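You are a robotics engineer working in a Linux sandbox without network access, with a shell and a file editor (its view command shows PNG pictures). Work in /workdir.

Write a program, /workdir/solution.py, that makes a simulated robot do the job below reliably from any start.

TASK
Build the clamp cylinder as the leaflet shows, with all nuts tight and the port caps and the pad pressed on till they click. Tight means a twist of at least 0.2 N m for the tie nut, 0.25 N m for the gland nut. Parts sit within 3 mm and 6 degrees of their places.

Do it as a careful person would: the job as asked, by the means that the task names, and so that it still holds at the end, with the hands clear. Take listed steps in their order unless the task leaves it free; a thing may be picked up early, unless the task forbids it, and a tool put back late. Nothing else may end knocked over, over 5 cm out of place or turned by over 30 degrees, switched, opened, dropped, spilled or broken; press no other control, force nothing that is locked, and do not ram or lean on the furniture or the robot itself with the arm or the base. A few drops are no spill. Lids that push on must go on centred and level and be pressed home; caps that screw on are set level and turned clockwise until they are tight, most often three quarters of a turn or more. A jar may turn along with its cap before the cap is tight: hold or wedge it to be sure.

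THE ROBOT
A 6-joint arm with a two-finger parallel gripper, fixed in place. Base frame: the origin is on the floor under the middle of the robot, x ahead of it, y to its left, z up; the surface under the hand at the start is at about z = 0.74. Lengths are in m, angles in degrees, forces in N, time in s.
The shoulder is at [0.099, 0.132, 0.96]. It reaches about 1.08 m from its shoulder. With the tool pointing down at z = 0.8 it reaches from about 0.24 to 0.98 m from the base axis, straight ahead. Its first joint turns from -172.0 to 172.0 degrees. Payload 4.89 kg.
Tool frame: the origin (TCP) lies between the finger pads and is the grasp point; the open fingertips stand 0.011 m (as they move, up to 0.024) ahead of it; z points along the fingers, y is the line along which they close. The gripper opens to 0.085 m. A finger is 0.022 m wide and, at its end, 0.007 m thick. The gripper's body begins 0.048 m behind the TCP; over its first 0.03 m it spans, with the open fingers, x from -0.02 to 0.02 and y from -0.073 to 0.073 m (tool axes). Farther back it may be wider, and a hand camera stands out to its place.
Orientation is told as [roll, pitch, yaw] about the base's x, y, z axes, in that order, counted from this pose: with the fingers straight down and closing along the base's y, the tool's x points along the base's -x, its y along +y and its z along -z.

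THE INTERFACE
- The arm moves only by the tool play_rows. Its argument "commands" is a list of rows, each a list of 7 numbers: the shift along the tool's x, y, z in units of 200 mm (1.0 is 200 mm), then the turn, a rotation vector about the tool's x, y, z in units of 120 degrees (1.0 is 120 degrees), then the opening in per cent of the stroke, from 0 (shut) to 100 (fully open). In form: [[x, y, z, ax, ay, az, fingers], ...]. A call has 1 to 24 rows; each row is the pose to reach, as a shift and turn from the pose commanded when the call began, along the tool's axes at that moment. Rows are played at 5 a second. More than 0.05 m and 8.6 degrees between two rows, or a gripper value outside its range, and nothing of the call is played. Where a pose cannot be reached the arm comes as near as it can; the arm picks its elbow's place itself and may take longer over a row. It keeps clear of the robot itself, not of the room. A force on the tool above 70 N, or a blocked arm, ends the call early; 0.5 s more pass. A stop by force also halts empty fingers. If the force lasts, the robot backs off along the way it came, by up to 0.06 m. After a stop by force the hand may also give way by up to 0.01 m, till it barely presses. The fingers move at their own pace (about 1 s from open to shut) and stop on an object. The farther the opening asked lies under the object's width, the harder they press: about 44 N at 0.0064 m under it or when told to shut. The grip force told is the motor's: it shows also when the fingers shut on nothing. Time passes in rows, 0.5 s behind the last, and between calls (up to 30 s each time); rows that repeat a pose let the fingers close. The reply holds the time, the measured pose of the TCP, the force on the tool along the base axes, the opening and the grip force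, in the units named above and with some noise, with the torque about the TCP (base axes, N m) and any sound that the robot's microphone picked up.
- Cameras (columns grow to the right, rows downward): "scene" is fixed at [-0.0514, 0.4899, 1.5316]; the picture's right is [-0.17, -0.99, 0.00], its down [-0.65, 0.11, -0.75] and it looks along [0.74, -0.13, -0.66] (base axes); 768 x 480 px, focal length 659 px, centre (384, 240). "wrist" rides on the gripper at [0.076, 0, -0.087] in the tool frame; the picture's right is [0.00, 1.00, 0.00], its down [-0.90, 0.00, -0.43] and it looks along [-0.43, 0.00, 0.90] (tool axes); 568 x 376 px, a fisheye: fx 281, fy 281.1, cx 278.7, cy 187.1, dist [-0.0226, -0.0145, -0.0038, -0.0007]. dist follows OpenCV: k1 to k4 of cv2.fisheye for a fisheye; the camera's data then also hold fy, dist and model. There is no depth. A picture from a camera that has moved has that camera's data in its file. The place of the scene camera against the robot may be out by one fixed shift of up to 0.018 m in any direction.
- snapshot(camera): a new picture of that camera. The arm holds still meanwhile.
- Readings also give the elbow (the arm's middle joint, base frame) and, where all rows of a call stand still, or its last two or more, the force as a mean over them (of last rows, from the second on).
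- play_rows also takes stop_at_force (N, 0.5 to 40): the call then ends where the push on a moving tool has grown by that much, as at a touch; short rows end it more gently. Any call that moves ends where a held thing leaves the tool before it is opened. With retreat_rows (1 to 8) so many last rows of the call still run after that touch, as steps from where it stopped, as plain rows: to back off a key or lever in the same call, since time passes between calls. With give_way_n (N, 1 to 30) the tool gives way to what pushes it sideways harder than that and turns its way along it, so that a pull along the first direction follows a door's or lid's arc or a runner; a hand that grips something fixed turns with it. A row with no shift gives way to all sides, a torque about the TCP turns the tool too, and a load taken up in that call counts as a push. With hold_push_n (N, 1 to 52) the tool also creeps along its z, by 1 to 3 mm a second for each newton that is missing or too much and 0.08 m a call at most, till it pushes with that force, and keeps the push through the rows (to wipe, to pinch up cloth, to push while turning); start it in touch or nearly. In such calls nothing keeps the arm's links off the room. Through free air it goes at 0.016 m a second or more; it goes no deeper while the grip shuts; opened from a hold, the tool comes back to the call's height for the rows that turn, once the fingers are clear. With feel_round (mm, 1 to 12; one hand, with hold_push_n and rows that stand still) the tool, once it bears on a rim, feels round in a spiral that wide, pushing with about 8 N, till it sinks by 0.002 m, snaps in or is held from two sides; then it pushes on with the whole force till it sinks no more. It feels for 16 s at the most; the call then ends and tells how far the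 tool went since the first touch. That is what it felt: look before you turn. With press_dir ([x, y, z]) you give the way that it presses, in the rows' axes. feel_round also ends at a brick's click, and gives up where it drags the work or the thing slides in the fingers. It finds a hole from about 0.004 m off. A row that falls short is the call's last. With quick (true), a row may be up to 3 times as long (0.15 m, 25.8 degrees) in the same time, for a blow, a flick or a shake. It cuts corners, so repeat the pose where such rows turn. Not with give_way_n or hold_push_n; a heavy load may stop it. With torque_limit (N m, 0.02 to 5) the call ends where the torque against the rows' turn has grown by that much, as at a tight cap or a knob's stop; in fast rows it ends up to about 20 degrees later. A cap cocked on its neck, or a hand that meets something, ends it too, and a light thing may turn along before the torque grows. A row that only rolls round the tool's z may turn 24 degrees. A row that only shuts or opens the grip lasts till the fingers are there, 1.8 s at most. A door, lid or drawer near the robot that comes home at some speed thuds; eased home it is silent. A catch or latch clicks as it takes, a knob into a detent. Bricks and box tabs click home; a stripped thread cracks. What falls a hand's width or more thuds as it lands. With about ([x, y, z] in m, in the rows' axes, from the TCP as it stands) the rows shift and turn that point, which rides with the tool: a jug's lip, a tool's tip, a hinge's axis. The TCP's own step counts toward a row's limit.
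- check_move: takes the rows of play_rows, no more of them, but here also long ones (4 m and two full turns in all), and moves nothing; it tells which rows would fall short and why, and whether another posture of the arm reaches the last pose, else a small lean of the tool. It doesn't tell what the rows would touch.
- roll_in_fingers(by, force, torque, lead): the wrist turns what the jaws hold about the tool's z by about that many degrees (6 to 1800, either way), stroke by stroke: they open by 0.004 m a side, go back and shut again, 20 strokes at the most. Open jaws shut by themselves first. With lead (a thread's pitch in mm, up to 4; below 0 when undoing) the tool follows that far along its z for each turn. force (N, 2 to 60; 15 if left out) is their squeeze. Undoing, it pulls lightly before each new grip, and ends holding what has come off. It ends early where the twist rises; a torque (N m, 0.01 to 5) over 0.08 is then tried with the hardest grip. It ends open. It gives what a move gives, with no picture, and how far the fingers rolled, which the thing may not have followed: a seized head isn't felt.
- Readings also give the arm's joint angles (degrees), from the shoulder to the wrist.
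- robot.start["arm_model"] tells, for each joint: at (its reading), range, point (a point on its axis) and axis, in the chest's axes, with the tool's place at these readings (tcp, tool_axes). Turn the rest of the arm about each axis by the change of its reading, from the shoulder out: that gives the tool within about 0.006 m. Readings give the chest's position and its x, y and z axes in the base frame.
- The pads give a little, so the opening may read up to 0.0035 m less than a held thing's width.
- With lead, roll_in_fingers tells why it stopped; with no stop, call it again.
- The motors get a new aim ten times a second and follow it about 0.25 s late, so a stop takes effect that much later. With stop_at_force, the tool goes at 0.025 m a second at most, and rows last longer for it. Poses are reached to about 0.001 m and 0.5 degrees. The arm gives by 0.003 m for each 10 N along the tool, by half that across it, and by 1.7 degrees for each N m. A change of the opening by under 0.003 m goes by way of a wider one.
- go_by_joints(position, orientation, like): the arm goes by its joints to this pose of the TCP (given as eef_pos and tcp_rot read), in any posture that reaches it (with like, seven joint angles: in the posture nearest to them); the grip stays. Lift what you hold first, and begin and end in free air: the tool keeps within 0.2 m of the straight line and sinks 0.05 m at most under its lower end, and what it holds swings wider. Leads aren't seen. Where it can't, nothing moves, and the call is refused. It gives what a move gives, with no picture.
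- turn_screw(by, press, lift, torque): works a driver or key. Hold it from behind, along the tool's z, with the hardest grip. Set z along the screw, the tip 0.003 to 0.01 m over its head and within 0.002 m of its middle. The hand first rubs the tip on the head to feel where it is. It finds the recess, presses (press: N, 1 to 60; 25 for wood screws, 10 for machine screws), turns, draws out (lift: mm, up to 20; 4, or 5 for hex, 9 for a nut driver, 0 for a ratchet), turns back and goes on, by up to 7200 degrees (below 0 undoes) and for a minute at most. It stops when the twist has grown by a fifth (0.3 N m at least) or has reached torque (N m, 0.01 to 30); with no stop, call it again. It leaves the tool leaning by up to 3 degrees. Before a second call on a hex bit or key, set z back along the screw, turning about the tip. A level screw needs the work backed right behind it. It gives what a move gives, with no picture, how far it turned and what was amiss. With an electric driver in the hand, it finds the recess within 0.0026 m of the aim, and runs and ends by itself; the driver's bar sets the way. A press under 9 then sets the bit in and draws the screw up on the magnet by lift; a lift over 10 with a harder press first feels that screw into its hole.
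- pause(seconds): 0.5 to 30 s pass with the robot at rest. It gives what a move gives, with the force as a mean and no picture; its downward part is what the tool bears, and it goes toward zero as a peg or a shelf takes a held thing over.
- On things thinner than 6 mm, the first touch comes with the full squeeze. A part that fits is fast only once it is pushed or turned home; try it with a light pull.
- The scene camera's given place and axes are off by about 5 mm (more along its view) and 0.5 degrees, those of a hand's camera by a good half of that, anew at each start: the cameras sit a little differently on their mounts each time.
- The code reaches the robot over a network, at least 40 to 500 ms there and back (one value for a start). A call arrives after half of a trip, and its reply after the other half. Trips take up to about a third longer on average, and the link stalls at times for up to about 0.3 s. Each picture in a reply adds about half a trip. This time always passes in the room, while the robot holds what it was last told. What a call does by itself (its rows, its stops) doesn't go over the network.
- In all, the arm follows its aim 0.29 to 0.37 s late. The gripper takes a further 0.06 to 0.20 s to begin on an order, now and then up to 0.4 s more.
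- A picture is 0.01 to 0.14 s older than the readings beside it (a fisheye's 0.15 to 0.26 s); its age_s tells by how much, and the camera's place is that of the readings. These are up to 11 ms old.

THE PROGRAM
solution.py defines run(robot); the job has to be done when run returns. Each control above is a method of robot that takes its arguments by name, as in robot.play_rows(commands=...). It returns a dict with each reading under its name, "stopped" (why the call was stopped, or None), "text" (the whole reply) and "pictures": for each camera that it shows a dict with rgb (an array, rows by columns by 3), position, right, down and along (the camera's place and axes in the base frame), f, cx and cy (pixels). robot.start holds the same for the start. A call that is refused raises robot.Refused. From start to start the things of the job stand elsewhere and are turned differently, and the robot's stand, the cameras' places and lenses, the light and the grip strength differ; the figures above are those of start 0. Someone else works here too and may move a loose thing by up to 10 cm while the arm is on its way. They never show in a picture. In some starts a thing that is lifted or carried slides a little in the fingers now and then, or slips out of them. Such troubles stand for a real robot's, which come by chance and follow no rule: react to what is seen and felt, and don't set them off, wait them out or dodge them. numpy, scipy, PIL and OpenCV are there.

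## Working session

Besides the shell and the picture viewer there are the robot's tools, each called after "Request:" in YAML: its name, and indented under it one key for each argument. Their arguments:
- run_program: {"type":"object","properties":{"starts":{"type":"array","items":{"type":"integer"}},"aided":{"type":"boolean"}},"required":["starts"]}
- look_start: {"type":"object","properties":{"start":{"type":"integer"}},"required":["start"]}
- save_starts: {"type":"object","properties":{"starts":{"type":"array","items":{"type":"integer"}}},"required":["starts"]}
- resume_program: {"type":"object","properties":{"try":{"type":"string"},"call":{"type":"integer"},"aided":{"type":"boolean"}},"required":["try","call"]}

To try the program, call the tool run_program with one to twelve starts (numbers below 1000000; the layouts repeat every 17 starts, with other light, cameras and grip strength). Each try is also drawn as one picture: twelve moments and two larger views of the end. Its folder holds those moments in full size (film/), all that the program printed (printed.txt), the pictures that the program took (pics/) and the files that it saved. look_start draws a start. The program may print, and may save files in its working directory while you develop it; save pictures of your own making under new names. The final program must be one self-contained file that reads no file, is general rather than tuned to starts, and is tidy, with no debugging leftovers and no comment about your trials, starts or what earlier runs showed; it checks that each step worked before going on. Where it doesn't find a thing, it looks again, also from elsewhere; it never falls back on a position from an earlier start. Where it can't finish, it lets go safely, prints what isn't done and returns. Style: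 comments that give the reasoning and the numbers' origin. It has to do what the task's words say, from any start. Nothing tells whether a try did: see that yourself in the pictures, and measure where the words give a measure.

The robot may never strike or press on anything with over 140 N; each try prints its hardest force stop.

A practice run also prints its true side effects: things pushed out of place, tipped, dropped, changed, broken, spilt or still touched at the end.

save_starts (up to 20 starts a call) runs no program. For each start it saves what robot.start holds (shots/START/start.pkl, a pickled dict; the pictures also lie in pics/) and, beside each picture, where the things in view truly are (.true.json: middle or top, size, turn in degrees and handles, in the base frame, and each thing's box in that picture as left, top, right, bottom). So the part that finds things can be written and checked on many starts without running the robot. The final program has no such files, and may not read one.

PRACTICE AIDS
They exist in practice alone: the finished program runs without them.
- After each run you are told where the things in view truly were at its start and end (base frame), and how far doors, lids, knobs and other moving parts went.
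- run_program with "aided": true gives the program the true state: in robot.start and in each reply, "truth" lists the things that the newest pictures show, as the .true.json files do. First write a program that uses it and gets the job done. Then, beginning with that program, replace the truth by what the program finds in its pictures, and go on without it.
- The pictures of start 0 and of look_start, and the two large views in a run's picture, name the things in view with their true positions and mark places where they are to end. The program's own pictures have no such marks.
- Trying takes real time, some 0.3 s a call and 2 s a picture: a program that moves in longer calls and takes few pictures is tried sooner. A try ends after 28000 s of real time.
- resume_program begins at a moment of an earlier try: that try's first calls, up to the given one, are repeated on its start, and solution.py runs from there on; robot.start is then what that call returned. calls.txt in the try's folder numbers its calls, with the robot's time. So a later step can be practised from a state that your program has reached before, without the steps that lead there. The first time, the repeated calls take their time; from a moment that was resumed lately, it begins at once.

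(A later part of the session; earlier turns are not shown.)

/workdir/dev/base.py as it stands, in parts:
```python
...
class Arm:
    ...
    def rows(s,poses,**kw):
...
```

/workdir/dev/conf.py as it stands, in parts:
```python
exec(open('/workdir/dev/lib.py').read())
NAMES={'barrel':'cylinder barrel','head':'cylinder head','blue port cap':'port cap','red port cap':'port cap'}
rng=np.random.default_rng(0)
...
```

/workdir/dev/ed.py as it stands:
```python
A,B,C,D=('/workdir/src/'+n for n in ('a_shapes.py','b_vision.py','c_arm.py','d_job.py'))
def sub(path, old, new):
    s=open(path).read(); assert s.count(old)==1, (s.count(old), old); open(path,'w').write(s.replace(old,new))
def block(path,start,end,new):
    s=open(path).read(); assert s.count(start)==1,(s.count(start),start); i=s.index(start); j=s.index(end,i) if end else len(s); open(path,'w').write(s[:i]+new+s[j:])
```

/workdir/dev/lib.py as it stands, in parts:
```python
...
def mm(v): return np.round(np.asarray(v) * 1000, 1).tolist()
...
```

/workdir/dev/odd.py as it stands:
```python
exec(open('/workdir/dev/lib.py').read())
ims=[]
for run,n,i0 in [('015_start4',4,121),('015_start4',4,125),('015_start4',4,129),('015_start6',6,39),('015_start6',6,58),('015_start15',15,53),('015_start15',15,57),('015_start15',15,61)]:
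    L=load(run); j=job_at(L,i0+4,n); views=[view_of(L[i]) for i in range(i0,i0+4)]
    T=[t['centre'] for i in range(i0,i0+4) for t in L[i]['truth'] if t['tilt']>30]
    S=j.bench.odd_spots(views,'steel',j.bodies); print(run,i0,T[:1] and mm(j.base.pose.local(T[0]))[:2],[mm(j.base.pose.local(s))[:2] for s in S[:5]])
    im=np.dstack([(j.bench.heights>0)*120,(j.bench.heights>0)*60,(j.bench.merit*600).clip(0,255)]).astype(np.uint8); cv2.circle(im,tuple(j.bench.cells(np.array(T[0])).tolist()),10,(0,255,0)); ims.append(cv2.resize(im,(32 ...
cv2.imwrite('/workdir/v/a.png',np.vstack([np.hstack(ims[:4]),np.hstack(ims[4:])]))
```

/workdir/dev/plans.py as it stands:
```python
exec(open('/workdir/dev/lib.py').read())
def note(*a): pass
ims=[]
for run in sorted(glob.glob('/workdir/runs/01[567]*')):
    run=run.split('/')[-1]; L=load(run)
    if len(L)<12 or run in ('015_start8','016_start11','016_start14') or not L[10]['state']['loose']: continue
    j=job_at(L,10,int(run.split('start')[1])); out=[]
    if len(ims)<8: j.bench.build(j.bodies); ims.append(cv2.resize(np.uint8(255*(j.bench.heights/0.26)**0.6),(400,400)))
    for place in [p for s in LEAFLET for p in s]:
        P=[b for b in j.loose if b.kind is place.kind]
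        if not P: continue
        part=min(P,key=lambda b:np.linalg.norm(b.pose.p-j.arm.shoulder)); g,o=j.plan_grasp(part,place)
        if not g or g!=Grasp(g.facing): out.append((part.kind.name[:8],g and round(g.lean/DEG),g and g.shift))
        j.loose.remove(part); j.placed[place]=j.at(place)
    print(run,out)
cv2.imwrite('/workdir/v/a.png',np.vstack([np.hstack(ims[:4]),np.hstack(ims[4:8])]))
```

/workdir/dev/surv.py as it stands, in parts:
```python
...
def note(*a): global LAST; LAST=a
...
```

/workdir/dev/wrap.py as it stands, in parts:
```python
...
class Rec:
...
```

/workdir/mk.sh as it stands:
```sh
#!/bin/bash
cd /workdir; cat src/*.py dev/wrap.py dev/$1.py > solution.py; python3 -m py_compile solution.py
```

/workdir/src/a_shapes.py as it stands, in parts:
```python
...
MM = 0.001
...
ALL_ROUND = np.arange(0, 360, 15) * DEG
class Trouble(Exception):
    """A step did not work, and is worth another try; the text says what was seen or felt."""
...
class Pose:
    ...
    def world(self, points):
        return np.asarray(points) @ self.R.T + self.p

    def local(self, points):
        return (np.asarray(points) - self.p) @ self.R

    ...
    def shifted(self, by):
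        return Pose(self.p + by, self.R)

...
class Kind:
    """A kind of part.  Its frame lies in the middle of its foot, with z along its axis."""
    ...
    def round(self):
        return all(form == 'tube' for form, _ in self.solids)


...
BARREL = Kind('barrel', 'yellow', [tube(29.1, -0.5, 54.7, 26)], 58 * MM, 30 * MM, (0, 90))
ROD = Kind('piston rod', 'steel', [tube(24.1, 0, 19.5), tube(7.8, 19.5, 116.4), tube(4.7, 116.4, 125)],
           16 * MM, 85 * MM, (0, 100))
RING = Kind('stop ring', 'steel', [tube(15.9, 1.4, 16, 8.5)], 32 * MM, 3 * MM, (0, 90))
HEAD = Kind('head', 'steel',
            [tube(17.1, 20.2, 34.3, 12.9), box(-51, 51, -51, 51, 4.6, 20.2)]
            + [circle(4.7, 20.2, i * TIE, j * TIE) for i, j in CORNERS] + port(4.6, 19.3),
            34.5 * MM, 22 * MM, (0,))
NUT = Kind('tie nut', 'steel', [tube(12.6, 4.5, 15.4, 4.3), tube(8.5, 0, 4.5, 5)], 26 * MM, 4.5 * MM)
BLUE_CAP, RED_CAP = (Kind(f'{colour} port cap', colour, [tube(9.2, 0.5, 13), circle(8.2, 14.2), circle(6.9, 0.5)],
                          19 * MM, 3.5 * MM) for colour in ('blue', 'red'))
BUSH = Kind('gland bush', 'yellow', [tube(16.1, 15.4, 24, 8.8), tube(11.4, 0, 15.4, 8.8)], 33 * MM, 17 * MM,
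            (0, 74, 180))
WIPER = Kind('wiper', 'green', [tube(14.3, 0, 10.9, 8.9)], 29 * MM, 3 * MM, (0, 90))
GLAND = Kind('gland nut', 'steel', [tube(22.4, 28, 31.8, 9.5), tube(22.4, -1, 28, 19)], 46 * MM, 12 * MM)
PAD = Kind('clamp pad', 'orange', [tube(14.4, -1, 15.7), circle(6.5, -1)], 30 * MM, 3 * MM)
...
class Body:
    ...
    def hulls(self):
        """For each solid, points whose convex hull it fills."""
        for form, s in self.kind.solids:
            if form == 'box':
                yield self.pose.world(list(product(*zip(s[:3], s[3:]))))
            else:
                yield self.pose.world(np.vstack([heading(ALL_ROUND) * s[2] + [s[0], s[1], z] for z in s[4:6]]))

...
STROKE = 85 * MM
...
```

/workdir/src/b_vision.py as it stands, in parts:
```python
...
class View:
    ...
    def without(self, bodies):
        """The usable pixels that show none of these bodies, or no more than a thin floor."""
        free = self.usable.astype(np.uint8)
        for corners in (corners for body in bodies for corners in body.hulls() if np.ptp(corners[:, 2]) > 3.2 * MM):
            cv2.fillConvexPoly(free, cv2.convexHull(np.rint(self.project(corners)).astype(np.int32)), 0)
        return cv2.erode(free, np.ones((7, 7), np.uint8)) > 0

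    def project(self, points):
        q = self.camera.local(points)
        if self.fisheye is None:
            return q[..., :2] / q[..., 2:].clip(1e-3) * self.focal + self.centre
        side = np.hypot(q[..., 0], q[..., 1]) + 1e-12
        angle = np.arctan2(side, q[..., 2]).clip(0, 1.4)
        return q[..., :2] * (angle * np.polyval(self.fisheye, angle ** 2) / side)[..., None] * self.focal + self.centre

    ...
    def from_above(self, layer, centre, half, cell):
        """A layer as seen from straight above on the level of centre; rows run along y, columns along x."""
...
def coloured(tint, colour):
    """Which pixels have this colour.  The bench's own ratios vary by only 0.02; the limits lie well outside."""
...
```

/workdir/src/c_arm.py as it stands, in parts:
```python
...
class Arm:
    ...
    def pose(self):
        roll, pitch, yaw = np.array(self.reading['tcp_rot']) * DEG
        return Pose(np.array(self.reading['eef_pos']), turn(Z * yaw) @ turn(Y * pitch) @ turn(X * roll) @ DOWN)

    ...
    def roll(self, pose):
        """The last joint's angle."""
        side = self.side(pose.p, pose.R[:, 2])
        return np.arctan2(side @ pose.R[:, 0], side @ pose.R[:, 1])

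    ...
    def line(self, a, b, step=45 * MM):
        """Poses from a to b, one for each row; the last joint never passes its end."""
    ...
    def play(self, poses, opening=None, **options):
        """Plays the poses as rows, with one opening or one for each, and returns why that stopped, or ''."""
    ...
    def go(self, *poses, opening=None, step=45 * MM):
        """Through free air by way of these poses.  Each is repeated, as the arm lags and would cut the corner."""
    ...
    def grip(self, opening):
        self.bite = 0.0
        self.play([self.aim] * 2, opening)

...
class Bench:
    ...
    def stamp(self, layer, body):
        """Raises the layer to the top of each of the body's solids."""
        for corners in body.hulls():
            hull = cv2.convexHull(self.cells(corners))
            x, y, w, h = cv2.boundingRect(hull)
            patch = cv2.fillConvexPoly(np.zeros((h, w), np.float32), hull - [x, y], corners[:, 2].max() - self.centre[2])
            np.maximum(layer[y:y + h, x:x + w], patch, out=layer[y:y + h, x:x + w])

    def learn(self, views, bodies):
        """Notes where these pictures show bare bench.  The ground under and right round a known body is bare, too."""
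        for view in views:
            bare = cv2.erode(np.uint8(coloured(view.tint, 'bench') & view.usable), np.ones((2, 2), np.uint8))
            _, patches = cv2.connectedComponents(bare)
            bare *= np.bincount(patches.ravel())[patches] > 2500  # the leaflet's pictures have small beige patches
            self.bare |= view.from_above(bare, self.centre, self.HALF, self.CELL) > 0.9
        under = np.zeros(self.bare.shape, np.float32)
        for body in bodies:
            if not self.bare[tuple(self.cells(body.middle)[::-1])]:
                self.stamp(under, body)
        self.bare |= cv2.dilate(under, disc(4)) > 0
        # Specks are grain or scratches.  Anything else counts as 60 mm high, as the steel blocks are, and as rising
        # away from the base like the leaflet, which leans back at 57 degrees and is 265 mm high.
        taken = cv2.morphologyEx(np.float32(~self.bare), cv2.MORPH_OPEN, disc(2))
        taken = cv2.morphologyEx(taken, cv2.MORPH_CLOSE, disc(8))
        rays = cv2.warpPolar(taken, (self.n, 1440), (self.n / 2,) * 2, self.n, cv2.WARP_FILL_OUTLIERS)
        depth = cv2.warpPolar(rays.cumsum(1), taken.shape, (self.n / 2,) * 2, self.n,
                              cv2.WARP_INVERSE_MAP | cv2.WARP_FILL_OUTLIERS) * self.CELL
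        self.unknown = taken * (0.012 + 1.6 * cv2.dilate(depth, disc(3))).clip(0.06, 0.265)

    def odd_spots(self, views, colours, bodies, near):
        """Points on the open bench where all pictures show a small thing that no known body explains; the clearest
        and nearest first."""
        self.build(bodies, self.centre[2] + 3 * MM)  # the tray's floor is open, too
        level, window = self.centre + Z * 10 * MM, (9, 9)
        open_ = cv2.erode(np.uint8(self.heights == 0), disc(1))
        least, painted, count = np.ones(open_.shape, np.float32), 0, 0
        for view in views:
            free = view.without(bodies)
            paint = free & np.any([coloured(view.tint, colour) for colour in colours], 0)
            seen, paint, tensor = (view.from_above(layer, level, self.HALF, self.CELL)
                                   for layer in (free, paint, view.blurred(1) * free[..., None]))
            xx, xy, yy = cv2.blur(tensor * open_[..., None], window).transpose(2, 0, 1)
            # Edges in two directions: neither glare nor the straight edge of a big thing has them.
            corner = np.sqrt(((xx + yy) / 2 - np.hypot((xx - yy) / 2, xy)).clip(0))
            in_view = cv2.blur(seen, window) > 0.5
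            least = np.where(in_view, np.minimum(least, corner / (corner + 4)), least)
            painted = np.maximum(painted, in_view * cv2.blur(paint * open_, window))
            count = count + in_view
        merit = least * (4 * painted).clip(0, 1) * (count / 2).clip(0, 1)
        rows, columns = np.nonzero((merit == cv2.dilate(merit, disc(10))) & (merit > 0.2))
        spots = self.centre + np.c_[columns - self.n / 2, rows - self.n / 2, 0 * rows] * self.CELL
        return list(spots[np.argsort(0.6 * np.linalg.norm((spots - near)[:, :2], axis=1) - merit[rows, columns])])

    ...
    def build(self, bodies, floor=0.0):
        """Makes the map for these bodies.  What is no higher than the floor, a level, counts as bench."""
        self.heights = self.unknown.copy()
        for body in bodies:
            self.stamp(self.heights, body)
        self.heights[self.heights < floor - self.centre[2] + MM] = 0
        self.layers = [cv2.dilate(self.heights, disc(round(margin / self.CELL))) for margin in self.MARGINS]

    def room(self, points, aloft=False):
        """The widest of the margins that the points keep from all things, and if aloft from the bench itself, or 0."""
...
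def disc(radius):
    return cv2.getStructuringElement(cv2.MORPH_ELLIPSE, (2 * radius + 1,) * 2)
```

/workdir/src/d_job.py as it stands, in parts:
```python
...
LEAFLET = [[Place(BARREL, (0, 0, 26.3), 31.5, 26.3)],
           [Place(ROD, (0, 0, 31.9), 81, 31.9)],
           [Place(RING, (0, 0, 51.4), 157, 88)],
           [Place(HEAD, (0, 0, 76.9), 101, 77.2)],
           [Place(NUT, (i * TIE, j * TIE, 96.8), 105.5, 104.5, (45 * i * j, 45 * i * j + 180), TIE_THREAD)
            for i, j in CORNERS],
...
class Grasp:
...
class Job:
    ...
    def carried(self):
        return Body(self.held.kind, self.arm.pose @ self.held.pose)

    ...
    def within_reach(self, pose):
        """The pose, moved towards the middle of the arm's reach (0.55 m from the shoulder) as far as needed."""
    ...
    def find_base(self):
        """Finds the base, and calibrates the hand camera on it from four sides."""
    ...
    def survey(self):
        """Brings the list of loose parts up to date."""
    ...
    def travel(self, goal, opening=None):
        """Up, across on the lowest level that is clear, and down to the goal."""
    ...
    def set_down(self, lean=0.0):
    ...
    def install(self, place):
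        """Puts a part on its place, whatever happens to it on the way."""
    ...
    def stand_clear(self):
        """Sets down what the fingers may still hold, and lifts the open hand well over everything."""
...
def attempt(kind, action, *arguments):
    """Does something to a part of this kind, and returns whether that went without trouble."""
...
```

View /workdir/v/a.png

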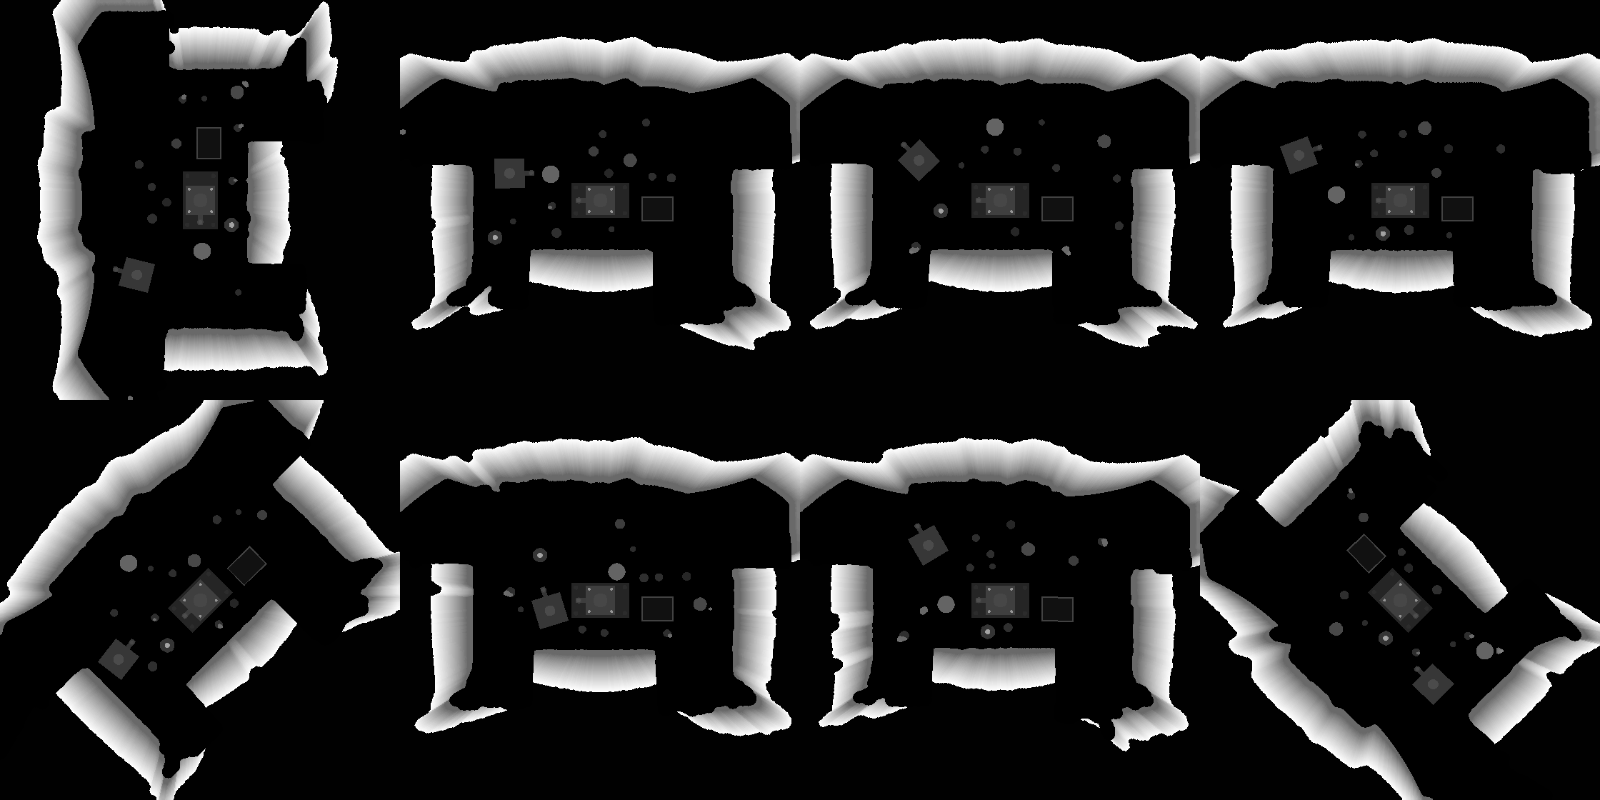

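```bash
cd /workdir && cat > /tmp/e.py <<'EOF'
exec(open('/workdir/dev/ed.py').read())
block(C,"    def learn(self","        # Specks are grain",'''    def learn(self, views, bodies):
        """Notes where these pictures show bare bench, or nothing but a known body in front of it."""
        hidden, covered = np.zeros((2, self.n, self.n), bool)
        for view in views:
            bare = cv2.erode(np.uint8(coloured(view.tint, 'bench') & view.usable), np.ones((2, 2), np.uint8))
            _, patches = cv2.connectedComponents(bare)
            bare *= np.bincount(patches.ravel())[patches] > 2500  # the leaflet's pictures have small beige patches
            free = view.without(bodies)
            for cells, pixels in ((self.bare, bare), (hidden, view.usable & ~free), (covered, free & (bare == 0))):
                cells |= view.from_above(pixels, self.centre, self.HALF, self.CELL) > 0.9
        under = np.zeros(self.bare.shape, np.float32)
        for body in bodies:
            self.stamp(under, body)
        self.bare |= (hidden & ~covered) | (cv2.dilate(under, disc(3)) > 0)
''')
sub(B,'''        free = self.usable.astype(np.uint8)
        for corners in (corners for body in bodies for corners in body.hulls() if np.ptp(corners[:, 2]) > 3.2 * MM):
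            cv2.fillConvexPoly(free, cv2.convexHull(np.rint(self.project(corners)).astype(np.int32)), 0)
        return cv2.erode(free, np.ones((7, 7), np.uint8)) > 0
''','''        free = np.ones(self.usable.shape, np.uint8)
        for corners in (corners for body in bodies for corners in body.hulls() if np.ptp(corners[:, 2]) > 3.2 * MM):
            cv2.fillConvexPoly(free, cv2.convexHull(np.rint(self.project(corners)).astype(np.int32)), 0)
        return self.usable & (cv2.erode(free, np.ones((7, 7), np.uint8)) > 0)
''')
EOF
python3 /tmp/e.py; sed -i 's|j.bench.heights/0.26)|j.bench.heights/0.266)|' dev/plans.py; python3 dev/plans.py
```

```text
015_start10 [('blue por', 27, 0)]
015_start11 [('wiper', -12, 0)]
015_start12 [('clamp pa', 20, 0)]
015_start14 [('red port', 20, 0), ('clamp pa', 12, 0)]
015_start15 []
015_start4 [('tie nut', 20, 0), ('gland nu', 20, 0)]
015_start6 [('clamp pa', -12, 0)]
016_start1 []
016_start2 [('tie nut', -12, 0)]
017_start0 []
017_start13 [('tie nut', -12, 0), ('gland bu', 12, 0)]
017_start3 [('tie nut', -12, 0), ('tie nut', -12, 0)]
017_start8 [('tie nut', 12, 0), ('tie nut', 20, 0)]
```

View /workdir/v/a.png

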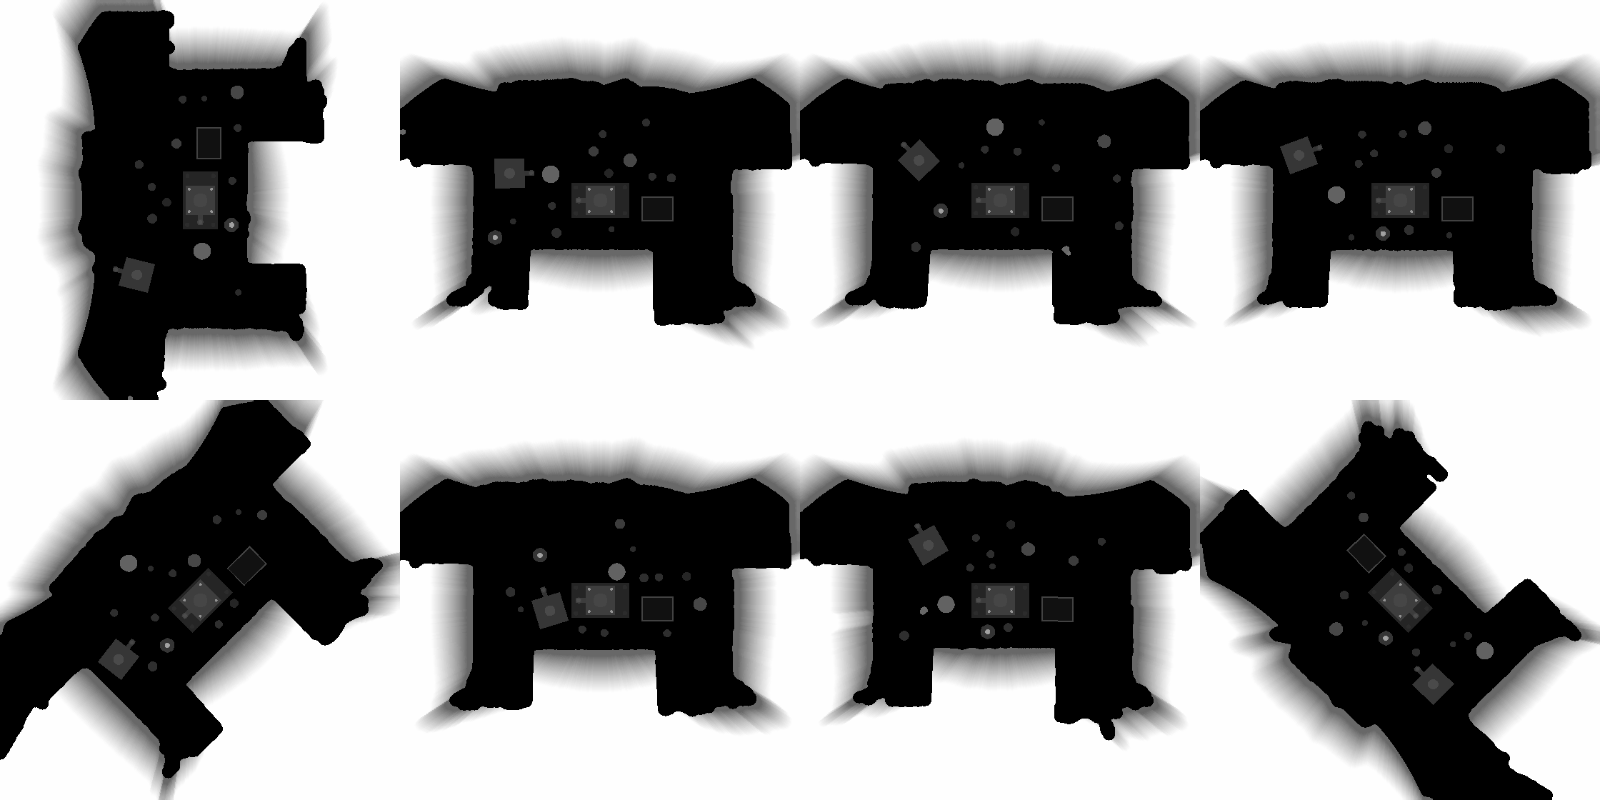

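```bash
cd /workdir && cat > /tmp/e.py <<'EOF'
exec(open('/workdir/dev/ed.py').read())
sub(C,'''        open_ = cv2.erode(np.uint8(self.heights == 0), disc(1))
''','''        _, islands = cv2.connectedComponents(np.uint8(self.heights > 0))
        small = np.bincount(islands.ravel())[islands] < (60 * MM / self.CELL) ** 2  # this may be the very part
        open_ = cv2.erode(np.uint8((self.heights == 0) | small), disc(1))
''')
EOF
python3 /tmp/e.py; python3 dev/surv.py 015_start12 015_start6 2>&1 | cut -c1-200; sed -i 's/odd_spots(views,.steel.,j.bodies)/odd_spots(views,{"steel"},j.bodies,j.base.pose.p)/; /im=np.dstack/d; /imwrite/d' dev/odd.py; python3 dev/odd.py | grep -v fits
cat > dev/drop.py <<'EOF'
NAMES={'barrel':'cylinder barrel','head':'cylinder head','blue port cap':'port cap','red port cap':'port cap'}
class Done(Exception): pass
class Dev(Job):
    lost=(); mode=None; testing=False
    def missing(self):
        wanted=Counter(p.kind for s in LEAFLET for p in s if p not in self.placed)
        return list(wanted-Counter(b.kind for b in self.loose)-Counter(self.lost))
    def truths(self,kind): return [t for t in self.robot.truth or [] if t['name']==NAMES.get(kind.name,kind.name)]
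    def tell(self,tag,kind,near):
        T=self.truths(kind)
        if T:
            t=min(T,key=lambda t:np.linalg.norm((t['centre']-near)[:2])); note(tag,'truth',mm(self.base.pose.local(t['centre'])),t['tilt'])
    def overview(self):
        views=[]; seen={}
        look=self.look
        def spy(*a):
            v=look(*a)
            for t in self.truths(self.kind) if self.testing else []:
                if all(np.linalg.norm((t['centre']-b.middle)[:2])>0.012 for b in self.bodies if b.kind.name!='base'): seen[tuple(mm(self.base.pose.local(t['centre'])))]=t['tilt']
            return v
        self.look=spy
        try: views=Job.overview(self)
        finally: del self.look
        if self.testing: note('LANDED',seen)
        return views
    def examine(self,spot):
        r=Job.examine(self,spot)
        if self.testing: self.tell('examine %s'%r,self.kind,spot)
        return r
    def bring(self,place,bumped):
        if not self.testing: return Job.bring(self,place,bumped)
        rng=self.rng
        if self.mode is None:
            self.arm.go(self.arm.aim.shifted(Z*0.02)); self.look(); self.tell('HELD',place.kind,self.arm.pose.p); self.set_down(); raise Done
        mode,self.mode=self.mode,None
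        if mode=='lift':
            h=rng.uniform(0.05,0.14); rows=self.arm.line(self.arm.aim,self.within_reach(self.arm.aim.shifted(Z*0.18)))
            self.arm.bite=0; self.arm.play(rows+rows[-1:],[0 if p.p[2]-self.arm.aim.p[2]<h-0.02 else STROKE for p in rows+rows[-1:]])
        else:
            s=rng.choice([-1,1])
            xyz={'tray':lambda:self.base.pose.local(self.trays[0].pose.world([rng.uniform(-.035,.035),rng.uniform(-.02,.02),0.04])),
                 'base':lambda:[s*rng.uniform(.06,.095),rng.uniform(-.05,.05),0.04],
                 'side':lambda:[rng.uniform(-.08,.08),s*rng.uniform(.075,.09),0.03],
                 'leaflet':lambda:[rng.uniform(-.2,.2),-0.15,0.04],
                 'carry':lambda:[rng.uniform(-.2,.2),rng.uniform(-.1,.15),0.17]}[mode]()
            self.bench.build(self.bodies); P=self.base.pose.world(xyz)
            def options():
                for dz in np.arange(0,0.2,0.015):
                    for f in sorted(ALL_ROUND,key=lambda f:abs(self.arm.roll(Pose(P,Grasp(f).axes)))):
                        g=Pose(P,Grasp(f).axes); g=g.shifted(P+Z*dz-(g@self.held.pose).p)
                        if self.room(g,self.arm.gap+0.012,self.held,True)>=0.007: yield g
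            self.travel(next(options())); note('drop at',mm(self.base.pose.local(self.carried.pose.p))); self.arm.grip(self.arm.gap+0.012)
        self.held=None; self.t0=self.robot.t; self.robot.cap=self.robot.t+330
        raise Trouble('DROPPED '+mode)
def run(robot):
    r=Rec(robot); j=Dev(r); r.job=j; n=int(os.getcwd().split('start')[-1]); j.rng=rng=np.random.default_rng(n+SEED)
    j.find_base(); j.survey()
    if n%3:
        for step in LEAFLET[:4]: j.install(step[0])
    kinds=[NUT,NUT,NUT,NUT,BLUE_CAP,RED_CAP,BUSH,WIPER,GLAND,PAD] if n%3 else [BARREL,ROD,RING,HEAD,BARREL,ROD,RING,HEAD,PAD,NUT]
    j.testing=True; j.lost=[]
    while r.t<1150 and kinds:
        j.kind=kind=kinds.pop(rng.integers(len(kinds))); place=next(p for s in LEAFLET for p in s if p.kind is kind)
        if kind in j.lost and kind is not NUT: continue
        j.mode=mode=rng.choice(['lift','carry'] if kind in (BARREL,ROD,HEAD) else ['lift','tray','base','side','leaflet','carry'],p=[.85,.15] if kind in (BARREL,ROD,HEAD) else [.4,.17,.1,.1,.1,.13])
        note('=== TEST',kind.name,mode); r.cap=r.t+330; j.t0=r.t
        hide=[b for b in j.loose if b.kind is NUT][1:] if kind is NUT else []
        for b in hide: b.kind=XNUT
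        j.lost+=[NUT]*len(hide)
        try: j.install(place)
        except Done: res='ok'
        except Failure as e:
            res='FAILED'; r.cap=1e9; j.look(); j.look('scene'); attempt(kind,j.release,kind); j.loose=[b for b in j.loose if b.kind is not kind]; j.lost.append(kind)
        else: res='installed'
        for b in hide: b.kind=NUT; j.lost.remove(NUT)
        note('=== RESULT',kind.name,mode,res,round(r.t-j.t0)); print('==',kind.name,mode,res,round(r.t-j.t0))
    r.cap=1e9; j.stand_clear(); j.look('scene')
XNUT=Kind('x','steel',NUT.solids,NUT.width,NUT.tips)
def report(kind,trouble): note('TROUBLE',trouble)
SEED=0
EOF
./mk.sh drop
```

```text
examine ['gland bush'] [-235.8, -179.0, 0.0]
015_start12 13 err 2.1 [('tie nu', 0.48), ('tie nu', 0.48), ('blue p', 0.47), ('red po', 0.47), ('tie nu', 0.43)] 20.8 s ('tie nu', 0.43, 0.99) ('red po', 0.47, 0.82) 0.6
examine ['blue port cap'] [264.9, -33.3, 0.0]
015_start6 13 err 1.7 [('tie nu', 0.47), ('red po', 0.47), ('tie nu', 0.46), ('tie nu', 0.45), ('tie nu', 0.42)] 23.8 s ('tie nu', 0.42, 0.98) ('red po', 0.47, 0.89) 0.8
015_start4 121 [-191.1, -157.8] [[-182.2, -162.9], [227.8, -164.5], [-516.9, -311.0], [440.6, -291.6], [-454.5, -255.9]]
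015_start4 125 [-191.1, -157.8] [[-189.7, -160.4], [265.7, -359.5], [-479.3, -331.0], [-471.9, -278.4], [225.3, -159.5]]
015_start4 129 [-191.1, -157.8] [[-189.7, -162.9], [-221.8, -370.4], [230.3, -164.5], [458.2, -339.1], [-117.4, -52.7]]
015_start6 39 [35.2, 127.6] [[-218.6, -374.4], [-459.7, 103.8], [229.5, -158.2], [-185.5, -154.5], [147.0, -157.9]]
015_start6 58 [35.2, 127.6] [[37.8, 114.9], [286.6, -310.8], [-188.0, -156.9], [-231.1, -384.3], [329.3, -248.5]]
015_start15 53 [8.5, -84.9] [[3.3, -95.5], [442.2, 115.8], [-198.8, -377.9], [-177.1, -165.8], [439.6, -285.5]]
015_start15 57 [8.5, -84.9] [[8.7, -86.6], [283.9, -370.0], [294.6, -295.8], [-182.4, -167.6], [-195.2, -363.8]]
015_start15 61 [8.5, -84.9] [[6.9, -84.9], [-297.6, -317.6], [-200.5, -369.1], [-173.6, -162.3], [460.7, -338.6]]
```

```bash
cd /workdir && ls && wc -l src/*.py dev/*.py && cat mk.sh && cat dev/drop.py && cat dev/full.py
```

```text
__pycache__
bak
dev
mk.sh
pics
runs
shots
solution.py
src
start0
v
   296 src/a_shapes.py
   381 src/b_vision.py
   292 src/c_arm.py
   725 src/d_job.py
    36 dev/base.py
    17 dev/c1.py
    22 dev/conf.py
    13 dev/crop.py
    80 dev/drop.py
    17 dev/e1.py
     5 dev/ed.py
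    52 dev/flip.py
    25 dev/full.py
    13 dev/held.py
     7 dev/idt.py
    20 dev/inhand.py
    22 dev/lib.py
    10 dev/lying.py
    20 dev/m1.py
    11 dev/m2.py
    27 dev/m3.py
    51 dev/m4.py
    40 dev/m5.py
    61 dev/m6.py
    40 dev/meas.py
     4 dev/near.py
     6 dev/odd.py
    15 dev/ov.py
    27 dev/plan.py
    16 dev/plans.py
    27 dev/rings.py
    11 dev/sheet.py
    22 dev/slides.py
    10 dev/surv.py
    19 dev/t1.py
    17 dev/t2.py
    18 dev/t3.py
     9 dev/times.py
    78 dev/vis.py
    44 dev/wrap.py
     7 dev/x1.py
    28 dev/x2.py
    49 dev/x3.py
    84 dev/x4.py
    55 dev/x5.py
    23 dev/x6.py
  2852 total
#!/bin/bash
cd /workdir; cat src/*.py dev/wrap.py dev/$1.py > solution.py; python3 -m py_compile solution.py
NAMES={'barrel':'cylinder barrel','head':'cylinder head','blue port cap':'port cap','red port cap':'port cap'}
class Done(Exception): pass
class Dev(Job):
    lost=(); mode=None; testing=False
    def missing(self):
        wanted=Counter(p.kind for s in LEAFLET for p in s if p not in self.placed)
        return list(wanted-Counter(b.kind for b in self.loose)-Counter(self.lost))
    def truths(self,kind): return [t for t in self.robot.truth or [] if t['name']==NAMES.get(kind.name,kind.name)]
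    def tell(self,tag,kind,near):
        T=self.truths(kind)
        if T:
            t=min(T,key=lambda t:np.linalg.norm((t['centre']-near)[:2])); note(tag,'truth',mm(self.base.pose.local(t['centre'])),t['tilt'])
    def overview(self):
        views=[]; seen={}
        look=self.look
        def spy(*a):
            v=look(*a)
            for t in self.truths(self.kind) if self.testing else []:
                if all(np.linalg.norm((t['centre']-b.middle)[:2])>0.012 for b in self.bodies if b.kind.name!='base'): seen[tuple(mm(self.base.pose.local(t['centre'])))]=t['tilt']
            return v
        self.look=spy
        try: views=Job.overview(self)
        finally: del self.look
        if self.testing: note('LANDED',seen)
        return views
    def examine(self,spot):
        r=Job.examine(self,spot)
        if self.testing: self.tell('examine %s'%r,self.kind,spot)
        return r
    def bring(self,place,bumped):
        if not self.testing: return Job.bring(self,place,bumped)
        rng=self.rng
        if self.mode is None:
            self.arm.go(self.arm.aim.shifted(Z*0.02)); self.look(); self.tell('HELD',place.kind,self.arm.pose.p); self.set_down(); raise Done
        mode,self.mode=self.mode,None
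        if mode=='lift':
            h=rng.uniform(0.05,0.14); rows=self.arm.line(self.arm.aim,self.within_reach(self.arm.aim.shifted(Z*0.18)))
            self.arm.bite=0; self.arm.play(rows+rows[-1:],[0 if p.p[2]-self.arm.aim.p[2]<h-0.02 else STROKE for p in rows+rows[-1:]])
        else:
            s=rng.choice([-1,1])
            xyz={'tray':lambda:self.base.pose.local(self.trays[0].pose.world([rng.uniform(-.035,.035),rng.uniform(-.02,.02),0.04])),
                 'base':lambda:[s*rng.uniform(.06,.095),rng.uniform(-.05,.05),0.04],
                 'side':lambda:[rng.uniform(-.08,.08),s*rng.uniform(.075,.09),0.03],
                 'leaflet':lambda:[rng.uniform(-.2,.2),-0.15,0.04],
                 'carry':lambda:[rng.uniform(-.2,.2),rng.uniform(-.1,.15),0.17]}[mode]()
            self.bench.build(self.bodies); P=self.base.pose.world(xyz)
            def options():
                for dz in np.arange(0,0.2,0.015):
                    for f in sorted(ALL_ROUND,key=lambda f:abs(self.arm.roll(Pose(P,Grasp(f).axes)))):
                        g=Pose(P,Grasp(f).axes); g=g.shifted(P+Z*dz-(g@self.held.pose).p)
                        if self.room(g,self.arm.gap+0.012,self.held,True)>=0.007: yield g
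            self.travel(next(options())); note('drop at',mm(self.base.pose.local(self.carried.pose.p))); self.arm.grip(self.arm.gap+0.012)
        self.held=None; self.t0=self.robot.t; self.robot.cap=self.robot.t+330
        raise Trouble('DROPPED '+mode)
def run(robot):
    r=Rec(robot); j=Dev(r); r.job=j; n=int(os.getcwd().split('start')[-1]); j.rng=rng=np.random.default_rng(n+SEED)
    j.find_base(); j.survey()
    if n%3:
        for step in LEAFLET[:4]: j.install(step[0])
    kinds=[NUT,NUT,NUT,NUT,BLUE_CAP,RED_CAP,BUSH,WIPER,GLAND,PAD] if n%3 else [BARREL,ROD,RING,HEAD,BARREL,ROD,RING,HEAD,PAD,NUT]
    j.testing=True; j.lost=[]
    while r.t<1150 and kinds:
        j.kind=kind=kinds.pop(rng.integers(len(kinds))); place=next(p for s in LEAFLET for p in s if p.kind is kind)
        if kind in j.lost and kind is not NUT: continue
        j.mode=mode=rng.choice(['lift','carry'] if kind in (BARREL,ROD,HEAD) else ['lift','tray','base','side','leaflet','carry'],p=[.85,.15] if kind in (BARREL,ROD,HEAD) else [.4,.17,.1,.1,.1,.13])
        note('=== TEST',kind.name,mode); r.cap=r.t+330; j.t0=r.t
        hide=[b for b in j.loose if b.kind is NUT][1:] if kind is NUT else []
        for b in hide: b.kind=XNUT
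        j.lost+=[NUT]*len(hide)
        try: j.install(place)
        except Done: res='ok'
        except Failure as e:
            res='FAILED'; r.cap=1e9; j.look(); j.look('scene'); attempt(kind,j.release,kind); j.loose=[b for b in j.loose if b.kind is not kind]; j.lost.append(kind)
        else: res='installed'
        for b in hide: b.kind=NUT; j.lost.remove(NUT)
        note('=== RESULT',kind.name,mode,res,round(r.t-j.t0)); print('==',kind.name,mode,res,round(r.t-j.t0))
    r.cap=1e9; j.stand_clear(); j.look('scene')
XNUT=Kind('x','steel',NUT.solids,NUT.width,NUT.tips)
def report(kind,trouble): note('TROUBLE',trouble)
SEED=0
def true_nuts(j,tag=''):
    if j.robot.start.get('truth') is None: return
    j.robot.snapshot(camera='wrist'); T=j.robot.truth
    t=min((t for t in T if 'nut' in t['name']),key=lambda t:np.linalg.norm((t['centre']-j.arm.pose.p)[:2]))
    note('true',tag,t['yaw'],t['centre'][2],'tool',j.arm.reading['tcp_rot'][2],'T',j.arm.reading['ft_torque'][2],'gap',mm(j.arm.gap))
class Dev(Job):
    def hold_twist(self,twist):
        true_nuts(self,'stop'); r=Job.hold_twist(self,twist); true_nuts(self,'held %s'%r); return r
def strip(j):
    for place in (LEAFLET[4][0], LEAFLET[8][0]):
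        note('STRIP TEST', place.kind.name)
        wide=place.kind.width+7*MM; grasp=j.on_nut(place,0,-1)
        j.travel(grasp.shifted(Z*0.06),wide); j.arm.go_exactly(grasp.shifted(Z*0.03)); j.arm.go_exactly(grasp); j.arm.grip(0); j.arm.sounds=''
        for k in range(30):
            j.arm.roll_by(1*DEG if k<10 else 3*DEG,0.5*DEG); true_nuts(j,'strip')
            if j.arm.sounds: break
        j.release(place.kind); j.find_at(place)
def run(robot):
    r=Rec(robot); r.cap=3000; j=Dev(r); r.job=j
    try:
        j.build(); print('DONE', round(r.t), 's', r.n, 'calls')
        if os.getcwd().endswith(('start3','start8')): strip(j)
    except (Trouble, Failure) as e:
        print('FAILED',e); r.cap=1e9; j.look(); j.look('scene')
    r.cap=1e9; j.stand_clear()
```

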